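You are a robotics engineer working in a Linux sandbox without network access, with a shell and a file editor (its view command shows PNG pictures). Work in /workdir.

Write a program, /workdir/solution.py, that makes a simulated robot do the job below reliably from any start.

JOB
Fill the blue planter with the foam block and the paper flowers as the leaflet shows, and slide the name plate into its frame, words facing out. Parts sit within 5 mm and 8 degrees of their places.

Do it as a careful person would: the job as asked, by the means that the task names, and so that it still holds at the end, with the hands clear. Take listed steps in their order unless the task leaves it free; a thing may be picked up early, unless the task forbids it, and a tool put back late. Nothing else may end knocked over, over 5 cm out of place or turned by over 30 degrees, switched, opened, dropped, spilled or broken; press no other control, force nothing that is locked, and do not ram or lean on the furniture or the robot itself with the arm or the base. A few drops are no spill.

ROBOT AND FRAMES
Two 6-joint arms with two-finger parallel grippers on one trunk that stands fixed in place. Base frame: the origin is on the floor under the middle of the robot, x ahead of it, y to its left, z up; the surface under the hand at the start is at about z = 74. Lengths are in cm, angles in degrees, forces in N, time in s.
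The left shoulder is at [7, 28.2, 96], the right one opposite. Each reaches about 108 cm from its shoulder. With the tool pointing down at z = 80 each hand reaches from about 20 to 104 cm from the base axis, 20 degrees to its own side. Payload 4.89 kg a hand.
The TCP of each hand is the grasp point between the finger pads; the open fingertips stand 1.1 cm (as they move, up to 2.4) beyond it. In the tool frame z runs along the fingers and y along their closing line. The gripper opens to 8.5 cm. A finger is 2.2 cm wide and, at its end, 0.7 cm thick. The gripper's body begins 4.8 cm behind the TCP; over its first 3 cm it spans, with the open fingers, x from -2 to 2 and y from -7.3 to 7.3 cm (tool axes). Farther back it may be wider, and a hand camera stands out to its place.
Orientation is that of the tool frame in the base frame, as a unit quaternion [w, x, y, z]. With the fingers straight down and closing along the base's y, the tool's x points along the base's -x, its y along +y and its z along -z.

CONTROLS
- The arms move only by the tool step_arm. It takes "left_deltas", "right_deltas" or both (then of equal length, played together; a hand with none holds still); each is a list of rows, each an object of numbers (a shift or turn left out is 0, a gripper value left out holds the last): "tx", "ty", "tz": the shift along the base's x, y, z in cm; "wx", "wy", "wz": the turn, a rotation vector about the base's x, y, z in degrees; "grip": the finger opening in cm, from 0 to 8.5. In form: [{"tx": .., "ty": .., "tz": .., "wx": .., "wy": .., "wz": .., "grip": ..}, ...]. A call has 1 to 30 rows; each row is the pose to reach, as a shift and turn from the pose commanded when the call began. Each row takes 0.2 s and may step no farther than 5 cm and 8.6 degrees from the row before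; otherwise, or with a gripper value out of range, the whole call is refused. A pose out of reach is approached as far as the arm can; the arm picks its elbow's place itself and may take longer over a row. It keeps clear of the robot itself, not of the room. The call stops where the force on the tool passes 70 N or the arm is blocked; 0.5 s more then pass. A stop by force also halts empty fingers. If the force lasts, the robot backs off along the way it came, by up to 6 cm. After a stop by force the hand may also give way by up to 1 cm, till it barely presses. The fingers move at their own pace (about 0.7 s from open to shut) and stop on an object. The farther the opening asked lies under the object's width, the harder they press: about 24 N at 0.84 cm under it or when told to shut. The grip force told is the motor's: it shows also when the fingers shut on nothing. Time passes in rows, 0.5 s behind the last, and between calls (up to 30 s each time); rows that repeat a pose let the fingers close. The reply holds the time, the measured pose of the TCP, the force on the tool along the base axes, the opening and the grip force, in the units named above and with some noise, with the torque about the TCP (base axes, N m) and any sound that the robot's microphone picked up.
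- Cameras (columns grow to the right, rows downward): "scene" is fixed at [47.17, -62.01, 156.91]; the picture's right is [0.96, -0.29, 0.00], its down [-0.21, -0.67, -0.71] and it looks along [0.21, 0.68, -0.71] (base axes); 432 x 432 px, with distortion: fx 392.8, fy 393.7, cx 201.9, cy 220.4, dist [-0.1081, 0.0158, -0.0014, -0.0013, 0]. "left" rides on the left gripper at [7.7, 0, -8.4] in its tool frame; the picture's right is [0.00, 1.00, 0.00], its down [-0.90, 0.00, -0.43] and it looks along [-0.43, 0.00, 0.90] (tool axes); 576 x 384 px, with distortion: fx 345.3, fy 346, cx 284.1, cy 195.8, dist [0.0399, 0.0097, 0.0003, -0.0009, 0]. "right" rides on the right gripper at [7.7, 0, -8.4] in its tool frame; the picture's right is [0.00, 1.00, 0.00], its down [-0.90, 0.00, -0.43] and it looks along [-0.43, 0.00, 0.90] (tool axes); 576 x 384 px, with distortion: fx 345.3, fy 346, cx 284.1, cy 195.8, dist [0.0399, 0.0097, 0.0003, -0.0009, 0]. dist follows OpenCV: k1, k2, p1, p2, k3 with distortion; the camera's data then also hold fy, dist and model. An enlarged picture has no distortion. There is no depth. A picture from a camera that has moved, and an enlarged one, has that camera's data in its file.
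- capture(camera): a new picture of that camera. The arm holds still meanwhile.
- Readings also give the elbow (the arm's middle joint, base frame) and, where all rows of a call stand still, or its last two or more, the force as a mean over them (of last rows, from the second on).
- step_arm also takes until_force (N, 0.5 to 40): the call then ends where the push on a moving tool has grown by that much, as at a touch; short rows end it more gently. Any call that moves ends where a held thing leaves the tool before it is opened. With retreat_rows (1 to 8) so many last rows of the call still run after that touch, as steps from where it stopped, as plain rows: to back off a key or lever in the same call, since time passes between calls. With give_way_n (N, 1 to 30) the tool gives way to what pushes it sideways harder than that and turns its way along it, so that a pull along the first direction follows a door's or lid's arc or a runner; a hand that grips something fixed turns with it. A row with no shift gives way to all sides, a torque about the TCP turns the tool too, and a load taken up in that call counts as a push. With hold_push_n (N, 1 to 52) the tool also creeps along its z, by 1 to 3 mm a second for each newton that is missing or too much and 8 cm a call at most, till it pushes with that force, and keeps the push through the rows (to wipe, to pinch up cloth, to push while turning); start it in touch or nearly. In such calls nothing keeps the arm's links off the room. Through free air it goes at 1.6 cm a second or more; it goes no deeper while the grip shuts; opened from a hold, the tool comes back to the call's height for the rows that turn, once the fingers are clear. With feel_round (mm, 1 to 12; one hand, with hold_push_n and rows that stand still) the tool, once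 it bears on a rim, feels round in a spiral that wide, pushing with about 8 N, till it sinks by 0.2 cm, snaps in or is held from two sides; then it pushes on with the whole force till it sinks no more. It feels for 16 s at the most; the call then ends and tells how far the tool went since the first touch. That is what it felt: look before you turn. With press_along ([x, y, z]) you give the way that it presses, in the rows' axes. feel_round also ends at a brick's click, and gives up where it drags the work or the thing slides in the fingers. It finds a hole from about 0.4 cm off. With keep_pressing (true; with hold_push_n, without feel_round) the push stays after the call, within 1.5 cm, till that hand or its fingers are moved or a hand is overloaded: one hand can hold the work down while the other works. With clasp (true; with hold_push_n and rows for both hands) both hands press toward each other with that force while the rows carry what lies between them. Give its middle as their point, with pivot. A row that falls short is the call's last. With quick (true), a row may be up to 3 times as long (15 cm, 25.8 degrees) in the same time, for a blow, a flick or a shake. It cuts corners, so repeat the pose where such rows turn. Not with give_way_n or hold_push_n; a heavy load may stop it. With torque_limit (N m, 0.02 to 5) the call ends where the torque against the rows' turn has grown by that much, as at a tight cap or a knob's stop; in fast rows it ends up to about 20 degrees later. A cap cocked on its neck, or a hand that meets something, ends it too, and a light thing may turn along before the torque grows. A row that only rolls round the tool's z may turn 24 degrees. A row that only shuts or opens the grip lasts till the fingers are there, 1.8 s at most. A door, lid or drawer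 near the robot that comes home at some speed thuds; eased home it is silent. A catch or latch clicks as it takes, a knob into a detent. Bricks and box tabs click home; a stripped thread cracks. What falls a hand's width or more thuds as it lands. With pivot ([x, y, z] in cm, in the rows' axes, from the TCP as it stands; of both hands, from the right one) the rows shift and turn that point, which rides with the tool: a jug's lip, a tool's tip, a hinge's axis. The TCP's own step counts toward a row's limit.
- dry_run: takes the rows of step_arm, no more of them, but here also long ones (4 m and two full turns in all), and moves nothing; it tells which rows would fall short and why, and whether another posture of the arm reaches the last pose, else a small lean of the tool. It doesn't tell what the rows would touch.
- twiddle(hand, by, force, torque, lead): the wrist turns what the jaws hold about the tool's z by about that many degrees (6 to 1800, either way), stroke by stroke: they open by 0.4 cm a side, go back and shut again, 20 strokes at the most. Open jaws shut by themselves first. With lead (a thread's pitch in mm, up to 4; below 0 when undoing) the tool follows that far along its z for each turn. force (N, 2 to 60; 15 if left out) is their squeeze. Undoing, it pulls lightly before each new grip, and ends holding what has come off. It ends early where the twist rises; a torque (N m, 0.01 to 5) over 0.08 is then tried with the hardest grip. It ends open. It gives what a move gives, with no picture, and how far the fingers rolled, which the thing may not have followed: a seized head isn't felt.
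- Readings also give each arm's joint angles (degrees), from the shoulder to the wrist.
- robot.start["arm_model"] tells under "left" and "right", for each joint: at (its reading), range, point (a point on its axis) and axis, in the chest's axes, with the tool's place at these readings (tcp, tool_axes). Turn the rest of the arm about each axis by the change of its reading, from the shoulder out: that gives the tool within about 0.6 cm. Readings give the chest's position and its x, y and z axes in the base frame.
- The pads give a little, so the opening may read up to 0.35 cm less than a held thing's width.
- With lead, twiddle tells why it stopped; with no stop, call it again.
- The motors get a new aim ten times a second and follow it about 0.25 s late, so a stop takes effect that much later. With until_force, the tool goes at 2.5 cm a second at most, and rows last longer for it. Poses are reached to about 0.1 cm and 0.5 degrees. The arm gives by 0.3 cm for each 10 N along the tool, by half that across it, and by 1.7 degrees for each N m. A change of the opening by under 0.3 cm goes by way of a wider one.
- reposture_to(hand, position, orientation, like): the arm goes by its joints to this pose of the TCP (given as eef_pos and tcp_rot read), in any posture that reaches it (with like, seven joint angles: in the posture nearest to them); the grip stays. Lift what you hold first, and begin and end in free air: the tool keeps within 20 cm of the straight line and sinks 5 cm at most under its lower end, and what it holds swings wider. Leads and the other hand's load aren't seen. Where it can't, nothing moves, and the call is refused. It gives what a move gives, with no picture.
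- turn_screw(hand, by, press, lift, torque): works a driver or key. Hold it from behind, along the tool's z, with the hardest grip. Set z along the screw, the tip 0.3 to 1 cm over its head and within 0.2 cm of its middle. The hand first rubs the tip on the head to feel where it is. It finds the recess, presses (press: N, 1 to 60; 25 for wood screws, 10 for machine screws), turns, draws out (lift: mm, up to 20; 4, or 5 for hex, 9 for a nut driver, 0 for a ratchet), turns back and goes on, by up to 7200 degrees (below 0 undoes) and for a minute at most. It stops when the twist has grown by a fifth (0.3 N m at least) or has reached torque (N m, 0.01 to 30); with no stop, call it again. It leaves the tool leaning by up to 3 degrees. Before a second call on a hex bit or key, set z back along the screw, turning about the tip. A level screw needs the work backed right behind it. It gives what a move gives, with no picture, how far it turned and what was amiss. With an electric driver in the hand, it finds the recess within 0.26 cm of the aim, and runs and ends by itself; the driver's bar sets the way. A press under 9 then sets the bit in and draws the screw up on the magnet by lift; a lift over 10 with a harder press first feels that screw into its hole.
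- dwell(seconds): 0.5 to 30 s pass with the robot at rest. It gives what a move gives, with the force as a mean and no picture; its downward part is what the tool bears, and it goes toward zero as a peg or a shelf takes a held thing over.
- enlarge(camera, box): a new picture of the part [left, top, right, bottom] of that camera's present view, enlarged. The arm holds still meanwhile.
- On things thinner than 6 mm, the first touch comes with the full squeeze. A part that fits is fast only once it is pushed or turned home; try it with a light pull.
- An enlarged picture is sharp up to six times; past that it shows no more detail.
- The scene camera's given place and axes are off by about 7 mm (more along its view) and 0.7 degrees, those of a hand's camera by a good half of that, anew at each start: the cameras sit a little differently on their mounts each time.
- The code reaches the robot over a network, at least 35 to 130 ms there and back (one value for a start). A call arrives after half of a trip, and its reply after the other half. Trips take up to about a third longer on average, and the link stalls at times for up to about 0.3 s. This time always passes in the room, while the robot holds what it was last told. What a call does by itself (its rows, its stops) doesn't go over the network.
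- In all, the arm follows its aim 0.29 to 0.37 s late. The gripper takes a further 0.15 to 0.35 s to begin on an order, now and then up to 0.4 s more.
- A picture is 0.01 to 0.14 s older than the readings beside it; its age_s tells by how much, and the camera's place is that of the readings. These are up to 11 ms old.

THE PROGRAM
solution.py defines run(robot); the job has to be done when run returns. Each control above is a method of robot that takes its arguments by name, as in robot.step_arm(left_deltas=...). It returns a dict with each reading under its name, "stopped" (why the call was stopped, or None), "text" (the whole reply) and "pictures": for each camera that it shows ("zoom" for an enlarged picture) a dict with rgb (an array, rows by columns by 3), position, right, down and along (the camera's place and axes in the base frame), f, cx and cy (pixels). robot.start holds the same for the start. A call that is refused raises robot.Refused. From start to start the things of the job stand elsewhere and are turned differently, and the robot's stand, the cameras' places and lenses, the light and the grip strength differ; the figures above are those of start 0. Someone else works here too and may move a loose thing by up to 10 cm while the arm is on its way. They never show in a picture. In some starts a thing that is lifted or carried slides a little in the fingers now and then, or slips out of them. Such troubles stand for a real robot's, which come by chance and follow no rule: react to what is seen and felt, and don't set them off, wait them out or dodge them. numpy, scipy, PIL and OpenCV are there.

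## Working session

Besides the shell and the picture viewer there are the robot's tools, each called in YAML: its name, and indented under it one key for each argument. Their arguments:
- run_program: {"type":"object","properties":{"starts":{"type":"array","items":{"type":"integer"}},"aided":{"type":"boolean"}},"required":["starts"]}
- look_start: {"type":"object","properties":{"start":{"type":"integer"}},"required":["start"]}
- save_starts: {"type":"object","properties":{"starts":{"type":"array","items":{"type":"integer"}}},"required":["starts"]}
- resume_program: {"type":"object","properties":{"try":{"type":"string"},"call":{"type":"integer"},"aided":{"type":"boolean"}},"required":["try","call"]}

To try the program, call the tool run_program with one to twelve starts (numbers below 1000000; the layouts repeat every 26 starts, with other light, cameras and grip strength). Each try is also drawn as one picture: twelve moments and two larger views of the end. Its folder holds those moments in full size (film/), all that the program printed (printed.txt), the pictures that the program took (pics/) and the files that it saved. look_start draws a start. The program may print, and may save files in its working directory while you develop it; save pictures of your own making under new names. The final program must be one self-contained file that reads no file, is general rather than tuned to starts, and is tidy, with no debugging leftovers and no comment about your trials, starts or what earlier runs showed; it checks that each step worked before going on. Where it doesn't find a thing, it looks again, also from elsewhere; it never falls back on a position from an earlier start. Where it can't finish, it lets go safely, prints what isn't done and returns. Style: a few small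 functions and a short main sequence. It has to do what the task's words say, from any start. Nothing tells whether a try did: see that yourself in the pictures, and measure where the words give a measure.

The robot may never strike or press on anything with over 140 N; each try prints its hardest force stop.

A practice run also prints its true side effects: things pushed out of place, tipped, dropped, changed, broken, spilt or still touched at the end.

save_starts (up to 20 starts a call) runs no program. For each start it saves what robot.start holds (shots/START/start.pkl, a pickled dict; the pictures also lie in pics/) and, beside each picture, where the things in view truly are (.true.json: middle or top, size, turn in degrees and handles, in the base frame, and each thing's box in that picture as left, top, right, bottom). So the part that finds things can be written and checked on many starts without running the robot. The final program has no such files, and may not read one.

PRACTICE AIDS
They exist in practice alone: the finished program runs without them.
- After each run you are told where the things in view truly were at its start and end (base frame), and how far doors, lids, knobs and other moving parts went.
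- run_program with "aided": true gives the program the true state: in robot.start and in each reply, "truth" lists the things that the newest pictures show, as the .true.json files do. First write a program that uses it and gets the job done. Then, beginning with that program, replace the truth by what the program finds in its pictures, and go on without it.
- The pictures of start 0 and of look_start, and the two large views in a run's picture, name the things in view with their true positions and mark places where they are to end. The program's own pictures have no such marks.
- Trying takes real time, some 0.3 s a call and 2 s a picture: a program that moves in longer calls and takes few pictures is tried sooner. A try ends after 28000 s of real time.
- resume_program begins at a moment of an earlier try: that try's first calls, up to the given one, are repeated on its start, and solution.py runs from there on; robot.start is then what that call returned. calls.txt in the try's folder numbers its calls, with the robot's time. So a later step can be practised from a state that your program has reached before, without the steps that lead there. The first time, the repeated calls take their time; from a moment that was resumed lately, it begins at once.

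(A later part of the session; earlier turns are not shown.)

run_program:
  starts: [183,186,188,189,190,192,193,197,198,203,204,206]

```text
start 183: the program ran to its end; ended at 1220 s after 405 calls; force stops 0; side effects: none; picture: runs/021_start183/film.png
truly, at the start (base frame, cm): blue planter middle [60.7, -8.7, 76.3], turned -77.0 degrees; dry foam block middle [45.6, -6.7, 76.6], turned 107.0 degrees; red crepe tulip middle [74.4, 15.0, 75.2], turned -172.0 degrees; yellow crepe tulip middle [68.6, 21.6, 75.2], turned -157.0 degrees; purple crepe tulip middle [49.9, 7.9, 75.2], turned -7.0 degrees; orange crepe tulip middle [47.8, 14.3, 75.2], turned -41.0 degrees; white crepe daisy middle [75.3, -0.8, 75.2], turned -19.0 degrees; pink crepe daisy middle [72.5, -14.7, 75.2], turned -123.0 degrees; white crepe daisy middle [75.1, -38.6, 75.2], turned -175.0 degrees; name plate middle [47.7, -31.6, 76.9], turned -111.0 degrees; stem block middle [66.8, -32.0, 75.7], turned -102.0 degrees; stem block middle [60.8, 17.0, 76.2], turned -90.0 degrees; slotted block middle [47.7, -31.6, 74.9], turned -111.0 degrees; black shafted roller middle [65.8, -50.5, 80.8], turned -90.0 degrees; brass bush middle [54.8, -51.0, 74.9], turned -90.0 degrees; silver shafted roller middle [65.8, -57.5, 80.4], turned -90.0 degrees
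truly, at the end (base frame, cm): blue planter middle [61.1, -9.0, 76.3], turned -76.0 degrees; dry foam block middle [61.5, -8.8, 77.4], turned -76.0 degrees; red crepe tulip middle [60.8, -0.8, 85.8], turned 147.0 degrees; yellow crepe tulip middle [62.2, -5.7, 85.8], turned -44.0 degrees; purple crepe tulip middle [63.6, -11.2, 85.8], turned 77.0 degrees; orange crepe tulip middle [64.5, -16.6, 85.8], turned 109.0 degrees; white crepe daisy middle [59.0, -3.9, 80.3], turned 95.0 degrees; pink crepe daisy middle [60.2, -9.1, 80.4], turned 104.0 degrees; white crepe daisy middle [61.5, -14.3, 80.3], turned 64.0 degrees; name plate middle [57.9, -9.7, 77.6], turned -77.0 degrees; brass bush middle [54.8, -51.0, 74.9], turned -90.0 degrees; brass bush middle [54.8, -57.0, 74.9], turned -90.0 degrees; slotted block middle [47.7, -31.6, 74.9], turned -111.0 degrees; black shafted roller middle [65.8, -50.5, 80.8], turned -90.0 degrees; silver shafted roller middle [65.8, -57.5, 80.4], turned -90.0 degrees; black thumb nut middle [51.8, -67.0, 74.8], turned -90.0 degrees
The planter is filled.

start 186: the program ran to its end; ended at 1107 s after 394 calls; force stops 0; side effects: none; picture: runs/021_start186/film.png
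truly, at the start (base frame, cm): blue planter middle [78.0, 1.6, 76.3], turned -89.0 degrees; dry foam block middle [68.0, 2.2, 76.6], turned -98.0 degrees; red crepe tulip middle [72.1, 15.8, 75.4], turned -56.0 degrees; yellow crepe tulip middle [77.6, 36.3, 75.2], turned 94.0 degrees; purple crepe tulip middle [89.8, 23.2, 75.2], turned -57.0 degrees; orange crepe tulip middle [89.7, 30.5, 75.2], turned 131.0 degrees; white crepe daisy middle [82.4, -32.5, 75.2], turned -127.0 degrees; pink crepe daisy middle [72.2, -32.1, 75.2], turned 7.0 degrees; white crepe daisy middle [87.5, -5.3, 75.2], turned 8.0 degrees; name plate middle [58.9, -17.8, 76.9], turned -91.0 degrees; slotted block middle [58.9, -17.8, 74.9], turned -91.0 degrees; stem block middle [75.8, 27.0, 76.2], turned -90.0 degrees
truly, at the end (base frame, cm): blue planter middle [78.0, 1.5, 76.3], turned -89.0 degrees; dry foam block middle [78.3, 1.6, 77.4], turned -89.0 degrees; red crepe tulip middle [79.5, 9.7, 85.8], turned -18.0 degrees; yellow crepe tulip middle [79.4, 4.4, 85.8], turned 105.0 degrees; purple crepe tulip middle [79.9, -1.1, 85.8], turned 91.0 degrees; orange crepe tulip middle [79.5, -6.6, 85.8], turned 91.0 degrees; white crepe daisy middle [76.9, 6.9, 80.3], turned 91.0 degrees; pink crepe daisy middle [77.0, 1.6, 80.3], turned 89.0 degrees; white crepe daisy middle [77.1, -3.9, 80.3], turned 79.0 degrees; name plate middle [74.7, 1.4, 77.6], turned -89.0 degrees; black thumb nut middle [66.8, -57.0, 74.8], turned -90.0 degrees; brass bush middle [69.8, -47.0, 74.9], turned -90.0 degrees
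The planter is filled.

start 188: the program ran to its end; ended at 1277 s after 445 calls; force stops 0; side effects: none; picture: runs/021_start188/film.png
truly, at the start (base frame, cm): blue planter middle [69.6, -8.0, 76.3], turned 102.0 degrees; dry foam block middle [53.9, -16.2, 76.6], turned -82.0 degrees; red crepe tulip middle [84.9, 11.7, 75.2], turned -172.0 degrees; yellow crepe tulip middle [60.4, 19.0, 75.0], turned -29.0 degrees; purple crepe tulip middle [58.4, 1.0, 75.2], turned 8.0 degrees; orange crepe tulip middle [79.2, 8.2, 75.2], turned -165.0 degrees; white crepe daisy middle [86.0, -40.4, 75.2], turned -76.0 degrees; pink crepe daisy middle [66.0, -44.0, 75.2], turned -143.0 degrees; white crepe daisy middle [84.8, -20.9, 75.2], turned 71.0 degrees; name plate middle [59.8, -33.5, 76.9], turned -90.0 degrees; slotted block middle [59.8, -33.5, 74.9], turned -90.0 degrees; stem block middle [74.8, -35.0, 75.7], turned -90.0 degrees; stem block middle [70.8, 12.0, 76.2], turned -90.0 degrees; black shafted roller middle [75.8, -55.5, 80.8], turned -90.0 degrees; brass bush middle [64.8, -56.0, 74.9], turned -90.0 degrees; silver shafted roller middle [75.8, -62.5, 80.4], turned -90.0 degrees
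truly, at the end (base frame, cm): blue planter middle [73.5, -13.6, 76.3], turned -77.0 degrees; dry foam block middle [73.9, -13.6, 77.4], turned -77.0 degrees; red crepe tulip middle [73.5, -5.5, 85.8], turned 103.0 degrees; yellow crepe tulip middle [74.6, -10.6, 85.8], turned 141.0 degrees; purple crepe tulip middle [75.8, -15.7, 85.8], turned 103.0 degrees; orange crepe tulip middle [77.1, -21.1, 85.8], turned -33.0 degrees; white crepe daisy middle [73.9, -19.1, 80.3], turned 124.0 degrees; pink crepe daisy middle [72.7, -13.9, 80.3], turned 121.0 degrees; white crepe daisy middle [71.4, -8.6, 80.3], turned 68.0 degrees; name plate middle [70.4, -14.4, 77.6], turned -77.0 degrees; slotted block middle [59.9, -33.5, 74.9], turned -90.0 degrees; brass bush middle [64.8, -56.0, 74.9], turned -90.0 degrees; brass bush middle [64.8, -62.0, 74.9], turned -90.0 degrees
Looking again, because the fingers did not get the planter.
The planter is filled.

start 189: the program ran to its end; ended at 1104 s after 368 calls; force stops 0; side effects: none; picture: runs/021_start189/film.png
truly, at the start (base frame, cm): blue planter middle [73.2, -1.4, 76.3], turned -88.0 degrees; dry foam block middle [61.8, 1.2, 76.6], turned -77.0 degrees; red crepe tulip middle [62.2, 17.1, 75.2], turned -141.0 degrees; yellow crepe tulip middle [66.0, 26.9, 75.2], turned -156.0 degrees; purple crepe tulip middle [86.6, 11.4, 75.2], turned 125.0 degrees; orange crepe tulip middle [85.7, -4.4, 75.2], turned 7.0 degrees; white crepe daisy middle [91.5, -20.6, 75.2], turned -149.0 degrees; pink crepe daisy middle [62.3, -32.2, 75.2], turned -60.0 degrees; white crepe daisy middle [97.4, -29.1, 75.2], turned -75.0 degrees; name plate middle [63.1, -19.8, 76.9], turned -111.0 degrees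; slotted block middle [63.1, -19.8, 74.9], turned -111.0 degrees; stem block middle [79.8, -25.0, 75.7], turned -90.0 degrees; stem block middle [76.8, 24.2, 76.2], turned -84.0 degrees; brass bush middle [69.8, -46.0, 74.9], turned -90.0 degrees; black shafted roller middle [80.8, -45.5, 80.8], turned -90.0 degrees; brass bush middle [69.8, -52.0, 74.9], turned -90.0 degrees
truly, at the end (base frame, cm): blue planter middle [73.4, -1.9, 76.3], turned -88.0 degrees; dry foam block middle [73.8, -1.9, 77.4], turned -88.0 degrees; red crepe tulip middle [74.8, 6.0, 85.8], turned 91.0 degrees; yellow crepe tulip middle [75.1, 0.6, 85.8], turned 77.0 degrees; purple crepe tulip middle [75.2, -4.6, 85.8], turned 82.0 degrees; orange crepe tulip middle [75.4, -9.9, 85.8], turned 135.0 degrees; white crepe daisy middle [72.7, -7.4, 80.3], turned 75.0 degrees; pink crepe daisy middle [72.6, -1.9, 80.3], turned 109.0 degrees; white crepe daisy middle [72.3, 3.4, 80.3], turned 94.0 degrees; name plate middle [70.2, -2.0, 77.6], turned -88.0 degrees; brass bush middle [69.8, -46.0, 74.9], turned -90.0 degrees; brass bush middle [69.8, -52.0, 74.9], turned -90.0 degrees; black thumb nut middle [66.8, -62.0, 74.8], turned -90.0 degrees
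The planter is filled.

start 190: the program ran to its end; ended at 1089 s after 366 calls; force stops 0; side effects: none; picture: runs/021_start190/film.png
truly, at the start (base frame, cm): blue planter middle [77.6, -11.5, 76.3], turned -94.0 degrees; dry foam block middle [66.7, -14.0, 76.6], turned -97.0 degrees; red crepe tulip middle [87.8, 0.6, 75.2], turned -169.0 degrees; yellow crepe tulip middle [58.7, 0.1, 75.2], turned 177.0 degrees; purple crepe tulip middle [85.2, 18.3, 75.2], turned -88.0 degrees; orange crepe tulip middle [73.1, 2.6, 75.2], turned -92.0 degrees; white crepe daisy middle [87.2, -19.5, 75.2], turned -10.0 degrees; pink crepe daisy middle [96.7, -41.5, 75.2], turned -6.0 degrees; white crepe daisy middle [66.2, -44.2, 75.2], turned 70.0 degrees; name plate middle [67.1, -32.9, 76.9], turned -88.0 degrees; stem block middle [75.8, 12.0, 76.2], turned -90.0 degrees; slotted block middle [67.1, -32.9, 74.9], turned -88.0 degrees
truly, at the end (base frame, cm): blue planter middle [77.8, -11.9, 76.3], turned -94.0 degrees; dry foam block middle [78.2, -12.0, 77.4], turned -94.0 degrees; red crepe tulip middle [80.0, -4.2, 85.8], turned 86.0 degrees; yellow crepe tulip middle [79.6, -9.2, 85.8], turned 97.0 degrees; purple crepe tulip middle [79.5, -14.9, 85.8], turned -51.0 degrees; orange crepe tulip middle [79.1, -20.3, 85.8], turned 22.0 degrees; white crepe daisy middle [77.3, -6.5, 80.3], turned 121.0 degrees; pink crepe daisy middle [76.9, -11.9, 80.3], turned 49.0 degrees; white crepe daisy middle [76.6, -17.2, 80.3], turned 109.0 degrees; name plate middle [74.5, -11.6, 77.6], turned -94.0 degrees
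The planter is filled.

start 192: the program ran to its end; ended at 1044 s after 369 calls; force stops 0; side effects: none; picture: runs/021_start192/film.png
truly, at the start (base frame, cm): blue planter middle [73.4, 2.5, 76.3], turned -92.0 degrees; dry foam block middle [56.3, 8.2, 76.6], turned 97.0 degrees; red crepe tulip middle [90.4, 21.3, 76.6], turned 56.0 degrees; yellow crepe tulip middle [90.8, 10.3, 75.2], turned -32.0 degrees; purple crepe tulip middle [87.6, 19.2, 75.2], turned -40.0 degrees; orange crepe tulip middle [59.3, 27.7, 75.2], turned 178.0 degrees; white crepe daisy middle [65.3, 5.0, 75.2], turned -5.0 degrees; pink crepe daisy middle [86.6, -25.7, 75.2], turned 18.0 degrees; white crepe daisy middle [58.6, -24.5, 75.2], turned 109.0 degrees; name plate middle [60.8, -11.8, 76.9], turned -66.0 degrees; slotted block middle [60.8, -11.8, 74.9], turned -66.0 degrees; stem block middle [70.8, 27.0, 76.2], turned -90.0 degrees
truly, at the end (base frame, cm): blue planter middle [73.8, 2.1, 76.3], turned -92.0 degrees; dry foam block middle [74.1, 2.1, 77.4], turned -92.0 degrees; red crepe tulip middle [75.6, 10.2, 85.8], turned -83.0 degrees; yellow crepe tulip middle [75.3, 4.6, 85.8], turned 108.0 degrees; purple crepe tulip middle [75.1, -0.6, 85.8], turned 27.0 degrees; orange crepe tulip middle [75.1, -6.2, 85.8], turned 79.0 degrees; white crepe daisy middle [73.0, 7.6, 80.3], turned 60.0 degrees; pink crepe daisy middle [72.8, 2.2, 80.3], turned 90.0 degrees; white crepe daisy middle [72.6, -3.2, 80.3], turned 124.0 degrees; name plate middle [70.6, 2.2, 77.6], turned -92.0 degrees; black thumb nut middle [61.8, -57.0, 74.8], turned -90.0 degrees; brass bush middle [64.8, -47.0, 74.9], turned -90.0 degrees; brass bush middle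 [64.8, -41.0, 74.9], turned -90.0 degrees; black thumb nut middle [61.8, -64.0, 74.8], turned -90.0 degrees
The planter is filled.

start 193: the program ran to its end; ended at 1114 s after 374 calls; force stops 0; side effects: none; picture: runs/021_start193/film.png
truly, at the start (base frame, cm): blue planter middle [67.0, -15.3, 76.3], turned -87.0 degrees; dry foam block middle [56.1, -15.7, 76.6], turned -79.0 degrees; red crepe tulip middle [79.4, 0.3, 75.2], turned 33.0 degrees; yellow crepe tulip middle [52.7, 5.4, 75.2], turned -135.0 degrees; purple crepe tulip middle [80.9, 8.0, 75.4], turned 31.0 degrees; orange crepe tulip middle [78.3, -17.8, 75.2], turned -147.0 degrees; white crepe daisy middle [75.8, -23.2, 75.2], turned 108.0 degrees; pink crepe daisy middle [79.1, -41.6, 75.2], turned 135.0 degrees; white crepe daisy middle [72.1, -45.8, 75.2], turned -46.0 degrees; name plate middle [56.3, -38.0, 76.9], turned -59.0 degrees; slotted block middle [56.3, -38.0, 74.9], turned -59.0 degrees; stem block middle [65.8, 12.0, 76.2], turned -90.0 degrees; black shafted roller middle [70.8, -55.5, 80.8], turned -90.0 degrees; brass bush middle [59.8, -56.0, 74.9], turned -90.0 degrees; stem block middle [70.6, -35.9, 75.7], turned -91.0 degrees; brass bush middle [59.8, -62.0, 74.9], turned -90.0 degrees
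truly, at the end (base frame, cm): blue planter middle [67.3, -15.8, 76.3], turned -86.0 degrees; dry foam block middle [67.7, -15.7, 77.4], turned -87.0 degrees; red crepe tulip middle [68.4, -7.7, 85.8], turned 88.0 degrees; yellow crepe tulip middle [69.0, -13.0, 85.8], turned 93.0 degrees; purple crepe tulip middle [69.1, -18.4, 85.8], turned 144.0 degrees; orange crepe tulip middle [69.6, -23.8, 85.8], turned -30.0 degrees; white crepe daisy middle [66.0, -10.3, 80.3], turned 58.0 degrees; pink crepe daisy middle [66.4, -15.8, 80.3], turned 41.0 degrees; white crepe daisy middle [66.7, -21.1, 80.4], turned 94.0 degrees; name plate middle [64.1, -15.9, 77.6], turned -87.0 degrees; slotted block middle [56.3, -38.0, 74.9], turned -59.0 degrees; brass bush middle [59.8, -56.0, 74.9], turned -90.0 degrees; brass bush middle [59.8, -62.0, 74.9], turned -90.0 degrees; black shafted roller middle [70.8, -55.5, 80.8], turned -90.0 degrees; black thumb nut middle [56.8, -72.0, 74.8], turned -90.0 degrees; silver shafted roller middle [70.8, -62.5, 80.4], turned -90.0 degrees
The planter is filled.

start 197: the program ran to its end; ended at 1026 s after 367 calls; force stops 0; side effects: none; picture: runs/021_start197/film.png
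truly, at the start (base frame, cm): blue planter middle [62.5, -4.5, 76.3], turned -95.0 degrees; dry foam block middle [51.7, -7.5, 76.6], turned 97.0 degrees; red crepe tulip middle [45.3, 24.0, 75.1], turned -47.0 degrees; yellow crepe tulip middle [59.7, 26.1, 75.2], turned 106.0 degrees; purple crepe tulip middle [74.4, -8.8, 75.2], turned 16.0 degrees; orange crepe tulip middle [44.1, 14.0, 75.1], turned 136.0 degrees; white crepe daisy middle [74.3, 5.3, 75.2], turned -123.0 degrees; pink crepe daisy middle [77.4, -39.7, 75.2], turned -15.0 degrees; white crepe daisy middle [76.3, -25.5, 75.2], turned -6.0 degrees; name plate middle [46.5, -31.2, 76.9], turned -107.0 degrees; black shafted roller middle [65.8, -50.5, 80.8], turned -90.0 degrees; stem block middle [64.8, -30.0, 75.7], turned -90.0 degrees; stem block middle [60.8, 17.0, 76.2], turned -90.0 degrees; silver shafted roller middle [65.8, -57.5, 80.4], turned -90.0 degrees; brass bush middle [54.8, -51.0, 74.9], turned -90.0 degrees; roller block middle [65.8, -54.0, 75.3], turned -90.0 degrees
truly, at the end (base frame, cm): blue planter middle [62.4, -4.9, 76.3], turned -95.0 degrees; dry foam block middle [62.6, -5.0, 77.4], turned -95.0 degrees; red crepe tulip middle [64.6, 3.1, 85.8], turned 106.0 degrees; yellow crepe tulip middle [64.2, -2.5, 85.8], turned 96.0 degrees; purple crepe tulip middle [63.7, -7.9, 85.8], turned 86.0 degrees; orange crepe tulip middle [63.2, -13.2, 85.8], turned 71.0 degrees; white crepe daisy middle [61.8, 0.4, 80.3], turned 49.0 degrees; pink crepe daisy middle [61.3, -4.9, 80.3], turned 113.0 degrees; white crepe daisy middle [60.9, -10.3, 80.3], turned 92.0 degrees; name plate middle [59.1, -4.6, 77.6], turned -95.0 degrees; brass bush middle [54.8, -51.0, 74.9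], turned -90.0 degrees; brass bush middle [54.8, -57.0, 74.9], turned -90.0 degrees; slotted block middle [46.6, -31.2, 74.9], turned -107.0 degrees; black shafted roller middle [65.8, -50.5, 80.8], turned -90.0 degrees; silver shafted roller middle [65.8, -57.5, 80.4], turned -90.0 degrees; black thumb nut middle [51.8, -67.0, 74.8], turned -90.0 degrees
The planter is filled.

start 198: the program ran to its end; ended at 1370 s after 459 calls; force stops 0; side effects: none; picture: runs/021_start198/film.png
truly, at the start (base frame, cm): blue planter middle [78.0, 6.3, 76.3], turned -92.0 degrees; dry foam block middle [65.1, 2.4, 76.6], turned 69.0 degrees; red crepe tulip middle [63.3, 23.9, 75.2], turned -1.0 degrees; yellow crepe tulip middle [94.8, 10.2, 75.2], turned -24.0 degrees; purple crepe tulip middle [87.9, 1.6, 75.2], turned 161.0 degrees; orange crepe tulip middle [90.2, 26.9, 75.2], turned 159.0 degrees; white crepe daisy middle [90.1, -16.5, 75.2], turned -177.0 degrees; pink crepe daisy middle [63.6, -33.9, 75.2], turned -170.0 degrees; white crepe daisy middle [93.5, -31.9, 75.2], turned -136.0 degrees; name plate middle [65.5, -20.2, 76.9], turned -116.0 degrees; stem block middle [71.1, 26.9, 76.2], turned -83.0 degrees; slotted block middle [65.5, -20.2, 74.9], turned -116.0 degrees; stem block middle [79.8, -20.0, 75.7], turned -90.0 degrees; brass bush middle [69.8, -41.0, 74.9], turned -90.0 degrees; black shafted roller middle [80.8, -40.5, 80.8], turned -90.0 degrees
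truly, at the end (base frame, cm): blue planter middle [78.4, 5.9, 76.3], turned -92.0 degrees; dry foam block middle [78.7, 5.9, 77.4], turned -92.0 degrees; red crepe tulip middle [80.4, 13.9, 85.8], turned 74.0 degrees; yellow crepe tulip middle [79.9, 8.7, 85.8], turned 48.0 degrees; purple crepe tulip middle [80.0, 3.0, 85.8], turned 127.0 degrees; orange crepe tulip middle [79.9, -2.2, 85.8], turned 87.0 degrees; white crepe daisy middle [77.2, 0.6, 80.4], turned 78.0 degrees; pink crepe daisy middle [77.4, 5.9, 80.3], turned 50.0 degrees; white crepe daisy middle [77.5, 11.3, 80.3], turned 67.0 degrees; name plate middle [75.1, 6.1, 77.6], turned -92.0 degrees; black thumb nut middle [66.8, -57.0, 74.8], turned -90.0 degrees; brass bush middle [69.8, -47.0, 74.9], turned -90.0 degrees; brass bush middle [69.8, -41.0, 74.9], turned -90.0 degrees
Looking again, because the plate slipped out of the fingers.
The planter is filled.

start 203: the program ran to its end; ended at 1290 s after 447 calls; force stops 0; side effects: none; picture: runs/021_start203/film.png
truly, at the start (base frame, cm): blue planter middle [83.2, 4.6, 76.3], turned -76.0 degrees; dry foam block middle [63.2, 8.5, 76.6], turned 94.0 degrees; red crepe tulip middle [78.0, 2.5, 75.2], turned 11.0 degrees; yellow crepe tulip middle [87.9, -4.6, 79.4], turned 68.0 degrees; purple crepe tulip middle [68.8, 34.9, 75.0], turned -47.0 degrees; orange crepe tulip middle [89.4, 28.1, 75.2], turned 176.0 degrees; white crepe daisy middle [101.5, -27.0, 75.2], turned -102.0 degrees; pink crepe daisy middle [65.2, -28.6, 75.2], turned -135.0 degrees; white crepe daisy middle [90.8, -20.7, 75.2], turned -33.0 degrees; name plate middle [63.9, -12.9, 76.9], turned -85.0 degrees; slotted block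 middle [63.9, -12.9, 74.9], turned -85.0 degrees; brass bush middle [69.8, -41.0, 74.9], turned -90.0 degrees; black shafted roller middle [80.8, -40.5, 80.8], turned -90.0 degrees
truly, at the end (base frame, cm): blue planter middle [83.6, 4.2, 76.3], turned -76.0 degrees; dry foam block middle [83.9, 4.3, 77.4], turned -76.0 degrees; red crepe tulip middle [83.4, 12.6, 85.8], turned -128.0 degrees; yellow crepe tulip middle [84.7, 7.1, 85.8], turned -140.0 degrees; purple crepe tulip middle [85.7, 2.2, 85.8], turned 148.0 degrees; orange crepe tulip middle [87.2, -3.1, 85.8], turned 103.0 degrees; white crepe daisy middle [81.4, 9.3, 80.3], turned 119.0 degrees; pink crepe daisy middle [82.7, 4.0, 80.3], turned 100.0 degrees; white crepe daisy middle [83.9, -1.2, 80.4], turned 128.0 degrees; name plate middle [80.4, 3.4, 77.6], turned -77.0 degrees; black thumb nut middle [66.8, -57.0, 74.8], turned -90.0 degrees; brass bush middle [69.8, -47.0, 74.9], turned -90.0 degrees; brass bush middle [69.8, -41.0, 74.9], turned -90.0 degrees
Looking again, because the purple tulip slipped out of the fingers.
The planter is filled.

start 204: the program ran to its end; ended at 1131 s after 376 calls; force stops 0; side effects: none; picture: runs/021_start204/film.png
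truly, at the start (base frame, cm): blue planter middle [85.1, 8.6, 76.3], turned 90.0 degrees; dry foam block middle [70.2, 8.7, 76.6], turned 94.0 degrees; red crepe tulip middle [85.2, 38.7, 75.0], turned 0.0 degrees; yellow crepe tulip middle [90.6, 30.1, 75.2], turned 174.0 degrees; purple crepe tulip middle [61.2, 29.4, 75.2], turned 180.0 degrees; orange crepe tulip middle [79.3, 16.9, 80.8], turned 16.0 degrees; white crepe daisy middle [79.8, -27.0, 75.2], turned 93.0 degrees; pink crepe daisy middle [64.4, -20.8, 75.2], turned -113.0 degrees; white crepe daisy middle [98.8, -19.2, 75.2], turned -178.0 degrees; name plate middle [65.2, -9.0, 76.9], turned -51.0 degrees; slotted block middle [65.2, -9.0, 74.9], turned -51.0 degrees; stem block middle [75.4, 32.1, 76.2], turned -89.0 degrees; stem block middle [79.8, -15.0, 75.7], turned -90.0 degrees; brass bush middle [69.8, -36.0, 74.9], turned -90.0 degrees; black shafted roller middle [80.8, -35.5, 80.8], turned -90.0 degrees; brass bush middle [69.8, -42.0, 74.9], turned -90.0 degrees
truly, at the end (base frame, cm): blue planter middle [84.6, 8.3, 76.3], turned -90.0 degrees; dry foam block middle [85.0, 8.3, 77.4], turned -91.0 degrees; red crepe tulip middle [86.6, 16.4, 85.8], turned 93.0 degrees; yellow crepe tulip middle [86.5, 11.2, 85.8], turned 89.0 degrees; purple crepe tulip middle [86.3, 5.5, 85.8], turned 89.0 degrees; orange crepe tulip middle [86.2, 0.4, 85.8], turned 133.0 degrees; white crepe daisy middle [83.7, 2.9, 80.3], turned 89.0 degrees; pink crepe daisy middle [83.7, 8.4, 80.3], turned 53.0 degrees; white crepe daisy middle [83.8, 13.7, 80.3], turned 110.0 degrees; name plate middle [81.4, 8.4, 77.6], turned -90.0 degrees; black thumb nut middle [66.8, -52.0, 74.8], turned -90.0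 degrees; black thumb nut middle [66.8, -59.0, 74.8], turned -90.0 degrees; brass bush middle [69.8, -42.0, 74.9], turned -90.0 degrees
The planter is filled.

start 206: the program ran to its end; ended at 3470 s after 1120 calls; force stops 0; side effects: none; picture: runs/021_start206/film.png
truly, at the start (base frame, cm): blue planter middle [65.9, -6.5, 76.3], turned -90.0 degrees; dry foam block middle [54.4, -3.8, 76.6], turned -96.0 degrees; red crepe tulip middle [79.6, -12.9, 75.2], turned 171.0 degrees; yellow crepe tulip middle [60.1, 7.1, 77.8], turned 53.0 degrees; purple crepe tulip middle [81.1, 13.2, 75.2], turned -32.0 degrees; orange crepe tulip middle [85.8, -7.3, 75.2], turned 157.0 degrees; white crepe daisy middle [89.1, -33.6, 75.2], turned 123.0 degrees; pink crepe daisy middle [89.3, -42.2, 75.2], turned 0.0 degrees; white crepe daisy middle [57.8, -44.1, 75.2], turned 139.0 degrees; name plate middle [53.1, -31.8, 76.9], turned -107.0 degrees; slotted block middle [53.1, -31.8, 74.9], turned -107.0 degrees; stem block middle [69.8, -30.0, 75.7], turned -90.0 degrees; stem block middle [65.8, 17.0, 76.2], turned -90.0 degrees; black shafted roller middle [70.8, -50.5, 80.8], turned -90.0 degrees; brass bush middle [59.8, -51.0, 74.9], turned -90.0 degrees; silver shafted roller middle [70.8, -57.5, 80.4], turned -90.0 degrees
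truly, at the end (base frame, cm): blue planter middle [65.9, -6.5, 76.3], turned -90.0 degrees; dry foam block middle [54.4, -3.8, 76.6], turned -96.0 degrees; red crepe tulip middle [79.6, -12.9, 75.2], turned 171.0 degrees; yellow crepe tulip middle [60.1, 7.1, 77.8], turned 53.0 degrees; purple crepe tulip middle [81.1, 13.2, 75.2], turned -32.0 degrees; orange crepe tulip middle [51.6, 16.3, 75.2], turned -18.0 degrees; white crepe daisy middle [89.1, -33.6, 75.2], turned 123.0 degrees; pink crepe daisy middle [89.3, -42.2, 75.2], turned 0.0 degrees; white crepe daisy middle [57.8, -44.1, 75.2], turned 139.0 degrees; name plate middle [51.3, -31.3, 75.9], turned -107.0 degrees; brass bush middle [59.8, -51.0, 74.9], turned -90.0 degrees; slotted block middle [53.2, -31.9, 74.9], turned -107.0 degrees; brass bush middle [59.8, -57.0, 74.9], turned -90.0 degrees; black thumb nut middle [56.8, -67.0, 74.8], turned -90.0 degrees; black shafted roller middle [70.8, -50.5, 80.8], turned -90.0 degrees; silver shafted roller middle [70.8, -57.5, 80.4], turned -90.0 degrees
Looking again, because the plate slipped out of the fingers.
Looking again, because the name plate is not to be seen.
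Looking again, because the name plate is not to be seen.
Looking again, because the name plate is not to be seen.
Looking again, because the name plate is not to be seen.
Looking again, because the name plate is not to be seen.
Looking again, because the name plate is not to be seen.
Looking again, because the name plate is not to be seen.
Looking again, because the name plate is not to be seen.
Looking again, because the name plate is not to be seen.
Looking again, because the name plate is not to be seen.
Looking again, because the name plate is not to be seen.
Looking again, because the name plate is not to be seen.
Looking again, because the name plate is not to be seen.
Looking again, because the name plate is not to be seen.
Looking again, because the name plate is not to be seen.
Looking again, because the name plate is not to be seen.
Looking again, because the name plate is not to be seen.
Looking again, because the name plate is not to be seen.
Looking again, because the name plate is not to be seen.
Not done: name plate, foam block, red tulip, yellow tulip, purple tulip, orange tulip, white daisy, pink daisy, white daisy.
```

```bash
cd /workdir; ls runs/021_start206/film runs/021_start206/pics | head -60 | tr '\n' ' '; grep -n "plate" -A1 runs/015_start66/log.txt | head -20 | cut -c1-160
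```

```text
runs/021_start206/film: 00_0s.png 01_58s.png 02_163s.png 03_284s.png 04_457s.png 05_904s.png 06_1133s.png 07_1553s.png 08_1914s.png 09_2369s.png 10_3246s.png 11_3470s.png  runs/021_start206/pics: 000_left.json 000_left.png 000_right.json 000_right.png 000_scene.json 000_scene.png 008_left.json 008_left.png 010_left.json 010_left.png 013_left.json 013_left.png 015_left.json 015_left.png 020_left.json 020_left.png 025_left.json 025_left.png 027_left.json 027_left.png 030_left.json 030_left.png 034_right.json 034_right.png 037_right.json 037_right.png 040_right.json 040_right.png 042_right.json 042_right.png 047_right.json 047_right.png 052_right.json 052_right.png 054_right.json 054_right.png 057_right.json 057_right.png 060_right.json 060_right.png 062_right.json 062_right.png 066_right.json 066_right.png 071_left.json 4:[48] undone ['name plate', 'foam block', 'red tulip', 'yellow tulip', 'purple tulip', 'orange tulip', 'white daisy', 'pink daisy', 'white daisy']
5-[48] pick yellow tulip right -8.4 tool z [-0.   -0.04 -1.  ] grasp [ 1.45  0.   15.44] [-0.98  0.    0.17]
--
10:[85] undone ['name plate', 'foam block', 'red tulip', 'yellow tulip', 'purple tulip', 'orange tulip', 'white daisy', 'pink daisy', 'white daisy']
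11-[85] pick yellow tulip right -9.01 tool z [-0.23  0.19 -0.96] grasp [ 1.47  0.   15.83] [-1.    0.   -0.09]
--
16:[121] undone ['name plate', 'foam block', 'red tulip', 'yellow tulip', 'purple tulip', 'orange tulip', 'white daisy', 'pink daisy', 'white daisy']
17-[121] pick yellow tulip right -8.13 tool z [-0.06  0.22 -0.97] grasp [ 1.77  0.   15.85] [-1.    0.   -0.09]
--
22:[157] undone ['name plate', 'foam block', 'red tulip', 'yellow tulip', 'purple tulip', 'orange tulip', 'white daisy', 'pink daisy', 'white daisy']
23-[157] pick purple tulip right -2.72 tool z [ 0.07 -0.9  -0.43] grasp [1.83 0.   4.46] [-0.98  0.    0.17]
--
28:[194] undone ['name plate', 'foam block', 'red tulip', 'yellow tulip', 'purple tulip', 'orange tulip', 'white daisy', 'pink daisy', 'white daisy']
29-[194] pick yellow tulip right -8.86 tool z [-0.   -0.03 -1.  ] grasp [ 1.45  0.   15.44] [-0.98  0.    0.17]
--
34:[230] undone ['name plate', 'foam block', 'red tulip', 'yellow tulip', 'purple tulip', 'orange tulip', 'white daisy', 'pink daisy', 'white daisy']
35-[230] pick yellow tulip right -8.07 tool z [-0.06  0.22 -0.97] grasp [ 1.77  0.   15.85] [-1.    0.   -0.09]
--
40:[266] undone ['name plate', 'foam block', 'red tulip', 'yellow tulip', 'purple tulip', 'orange tulip', 'white daisy', 'pink daisy', 'white daisy']
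41-[266] pick yellow tulip right -9.18 tool z [-0.23  0.18 -0.96] grasp [ 1.47  0.   15.83] [-1.    0.   -0.09]
```

View /workdir/runs/021_start206/film.png

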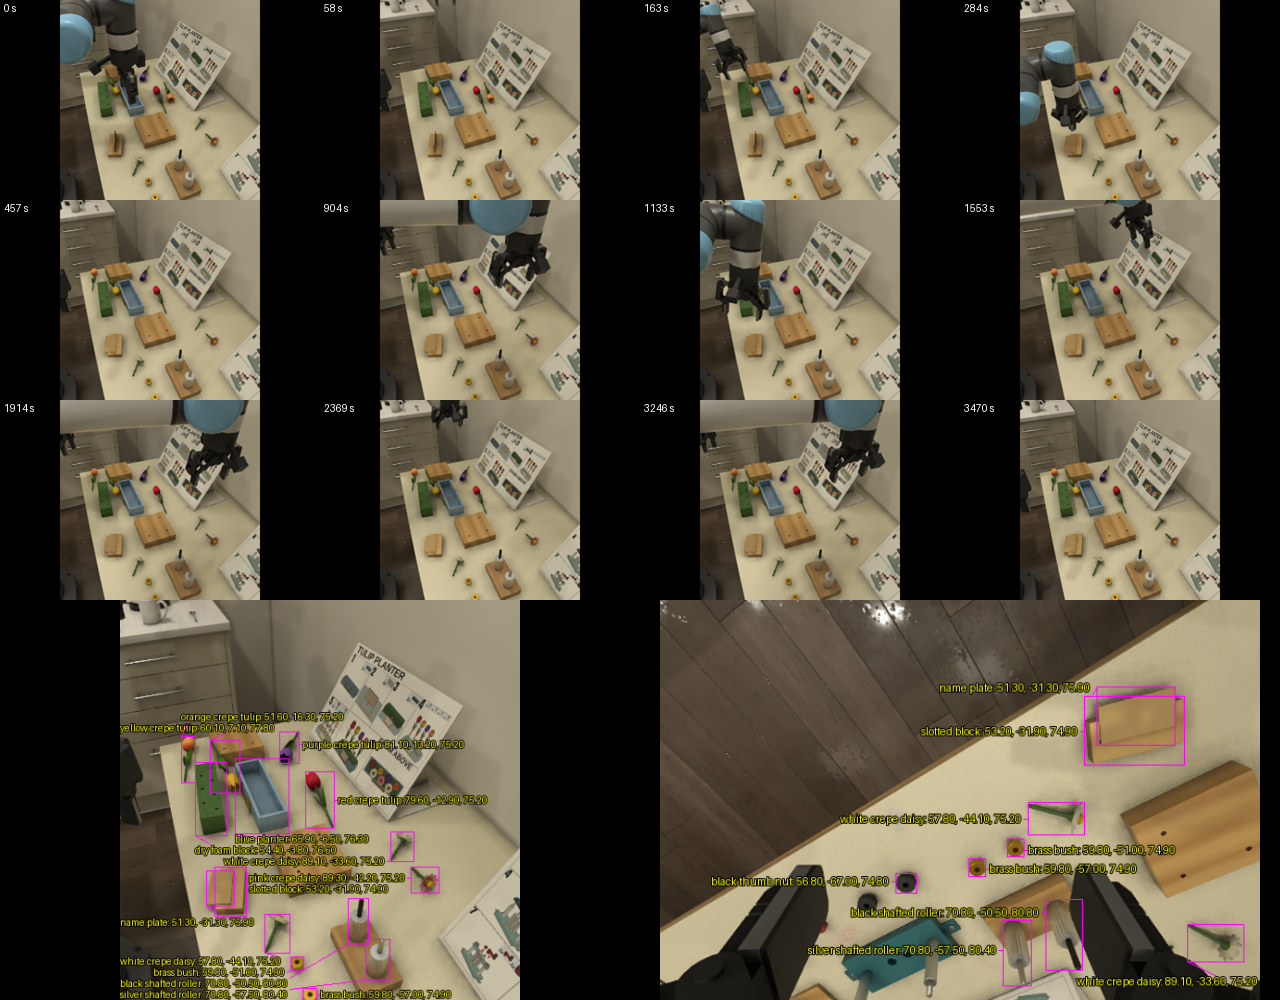

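View /workdir/runs/021_start198/film.png

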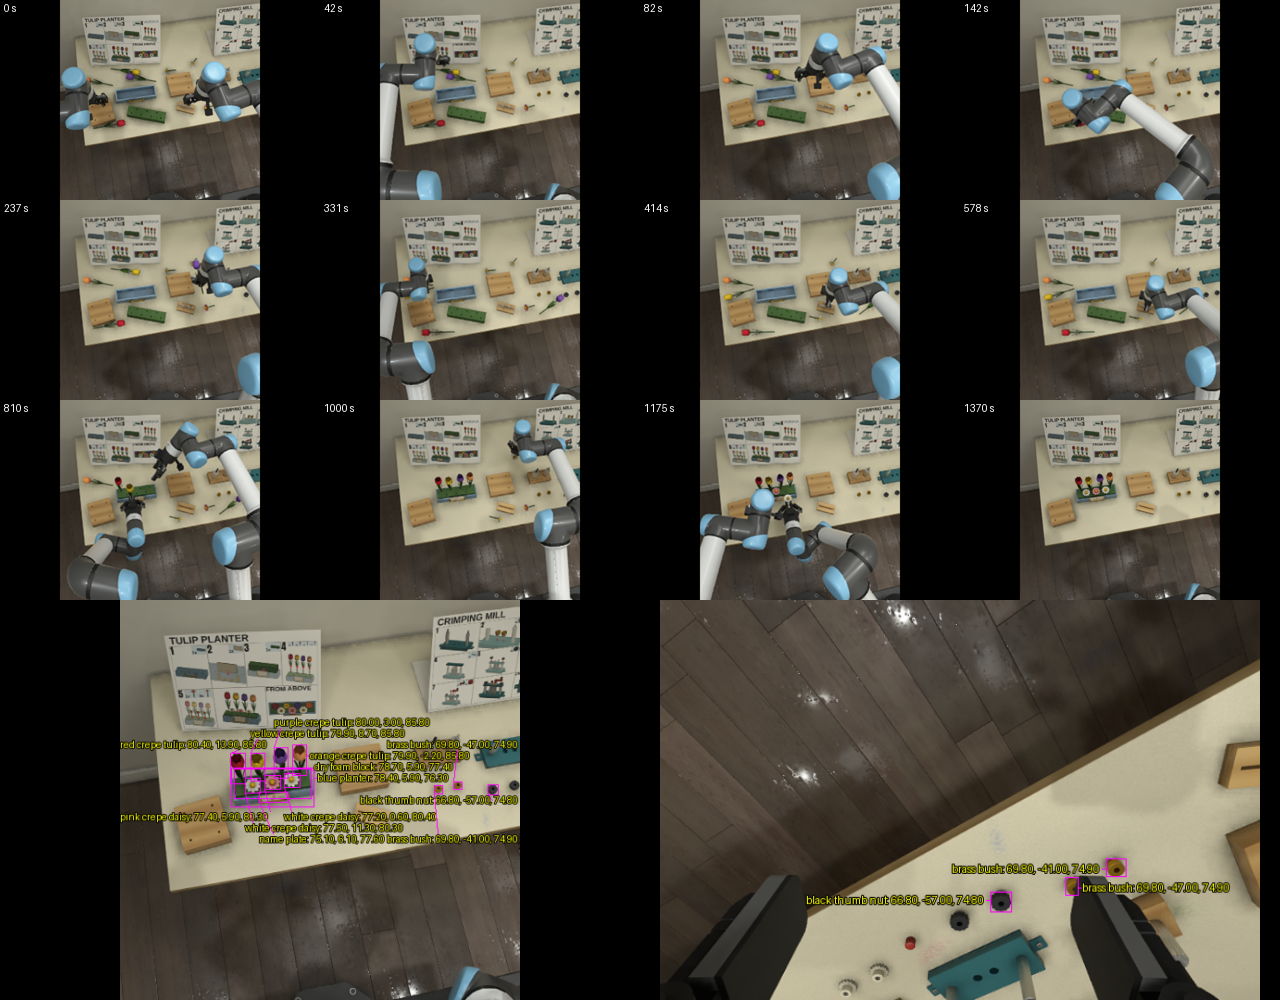

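```bash
cd /workdir && cmp solution.py tmp/solution_021.py && echo same && wc solution.py && python3 -m py_compile solution.py && grep -n -i -E "open\(|pickle|truth|np\.load|imread|imwrite|np\.save|start [0-9]|trial|debug|TODO" solution.py | head -30; ls; ls dev dev/src
```

```text
same
 1739 10162 83069 solution.py
__pycache__
dev
pics
runs
shots
solution.py
start0
tmp
dev:
base.py
base2.py
build.sh
cal0.py
calls.py
col.py
col2.py
daisies.py
dry.py
ed.py
final.py
g.py
m.py
mkstate.py
mont.py
off.py
p1.py
p2.py
p3.py
p4.py
p5.py
p6.py
p7.py
rec.py
rect.py
resume.py
show.py
src
src_v1
stub.py
stubs.sh
surveys.py
t_arm.py
top.py
util.py

dev/src:
10_geometry.py
20_arm.py
25_parts.py
30_pictures.py
40_measuring.py
50_finding.py
55_scene.py
60_moving.py
70_survey.py
80_handling.py
90_steps.py
```

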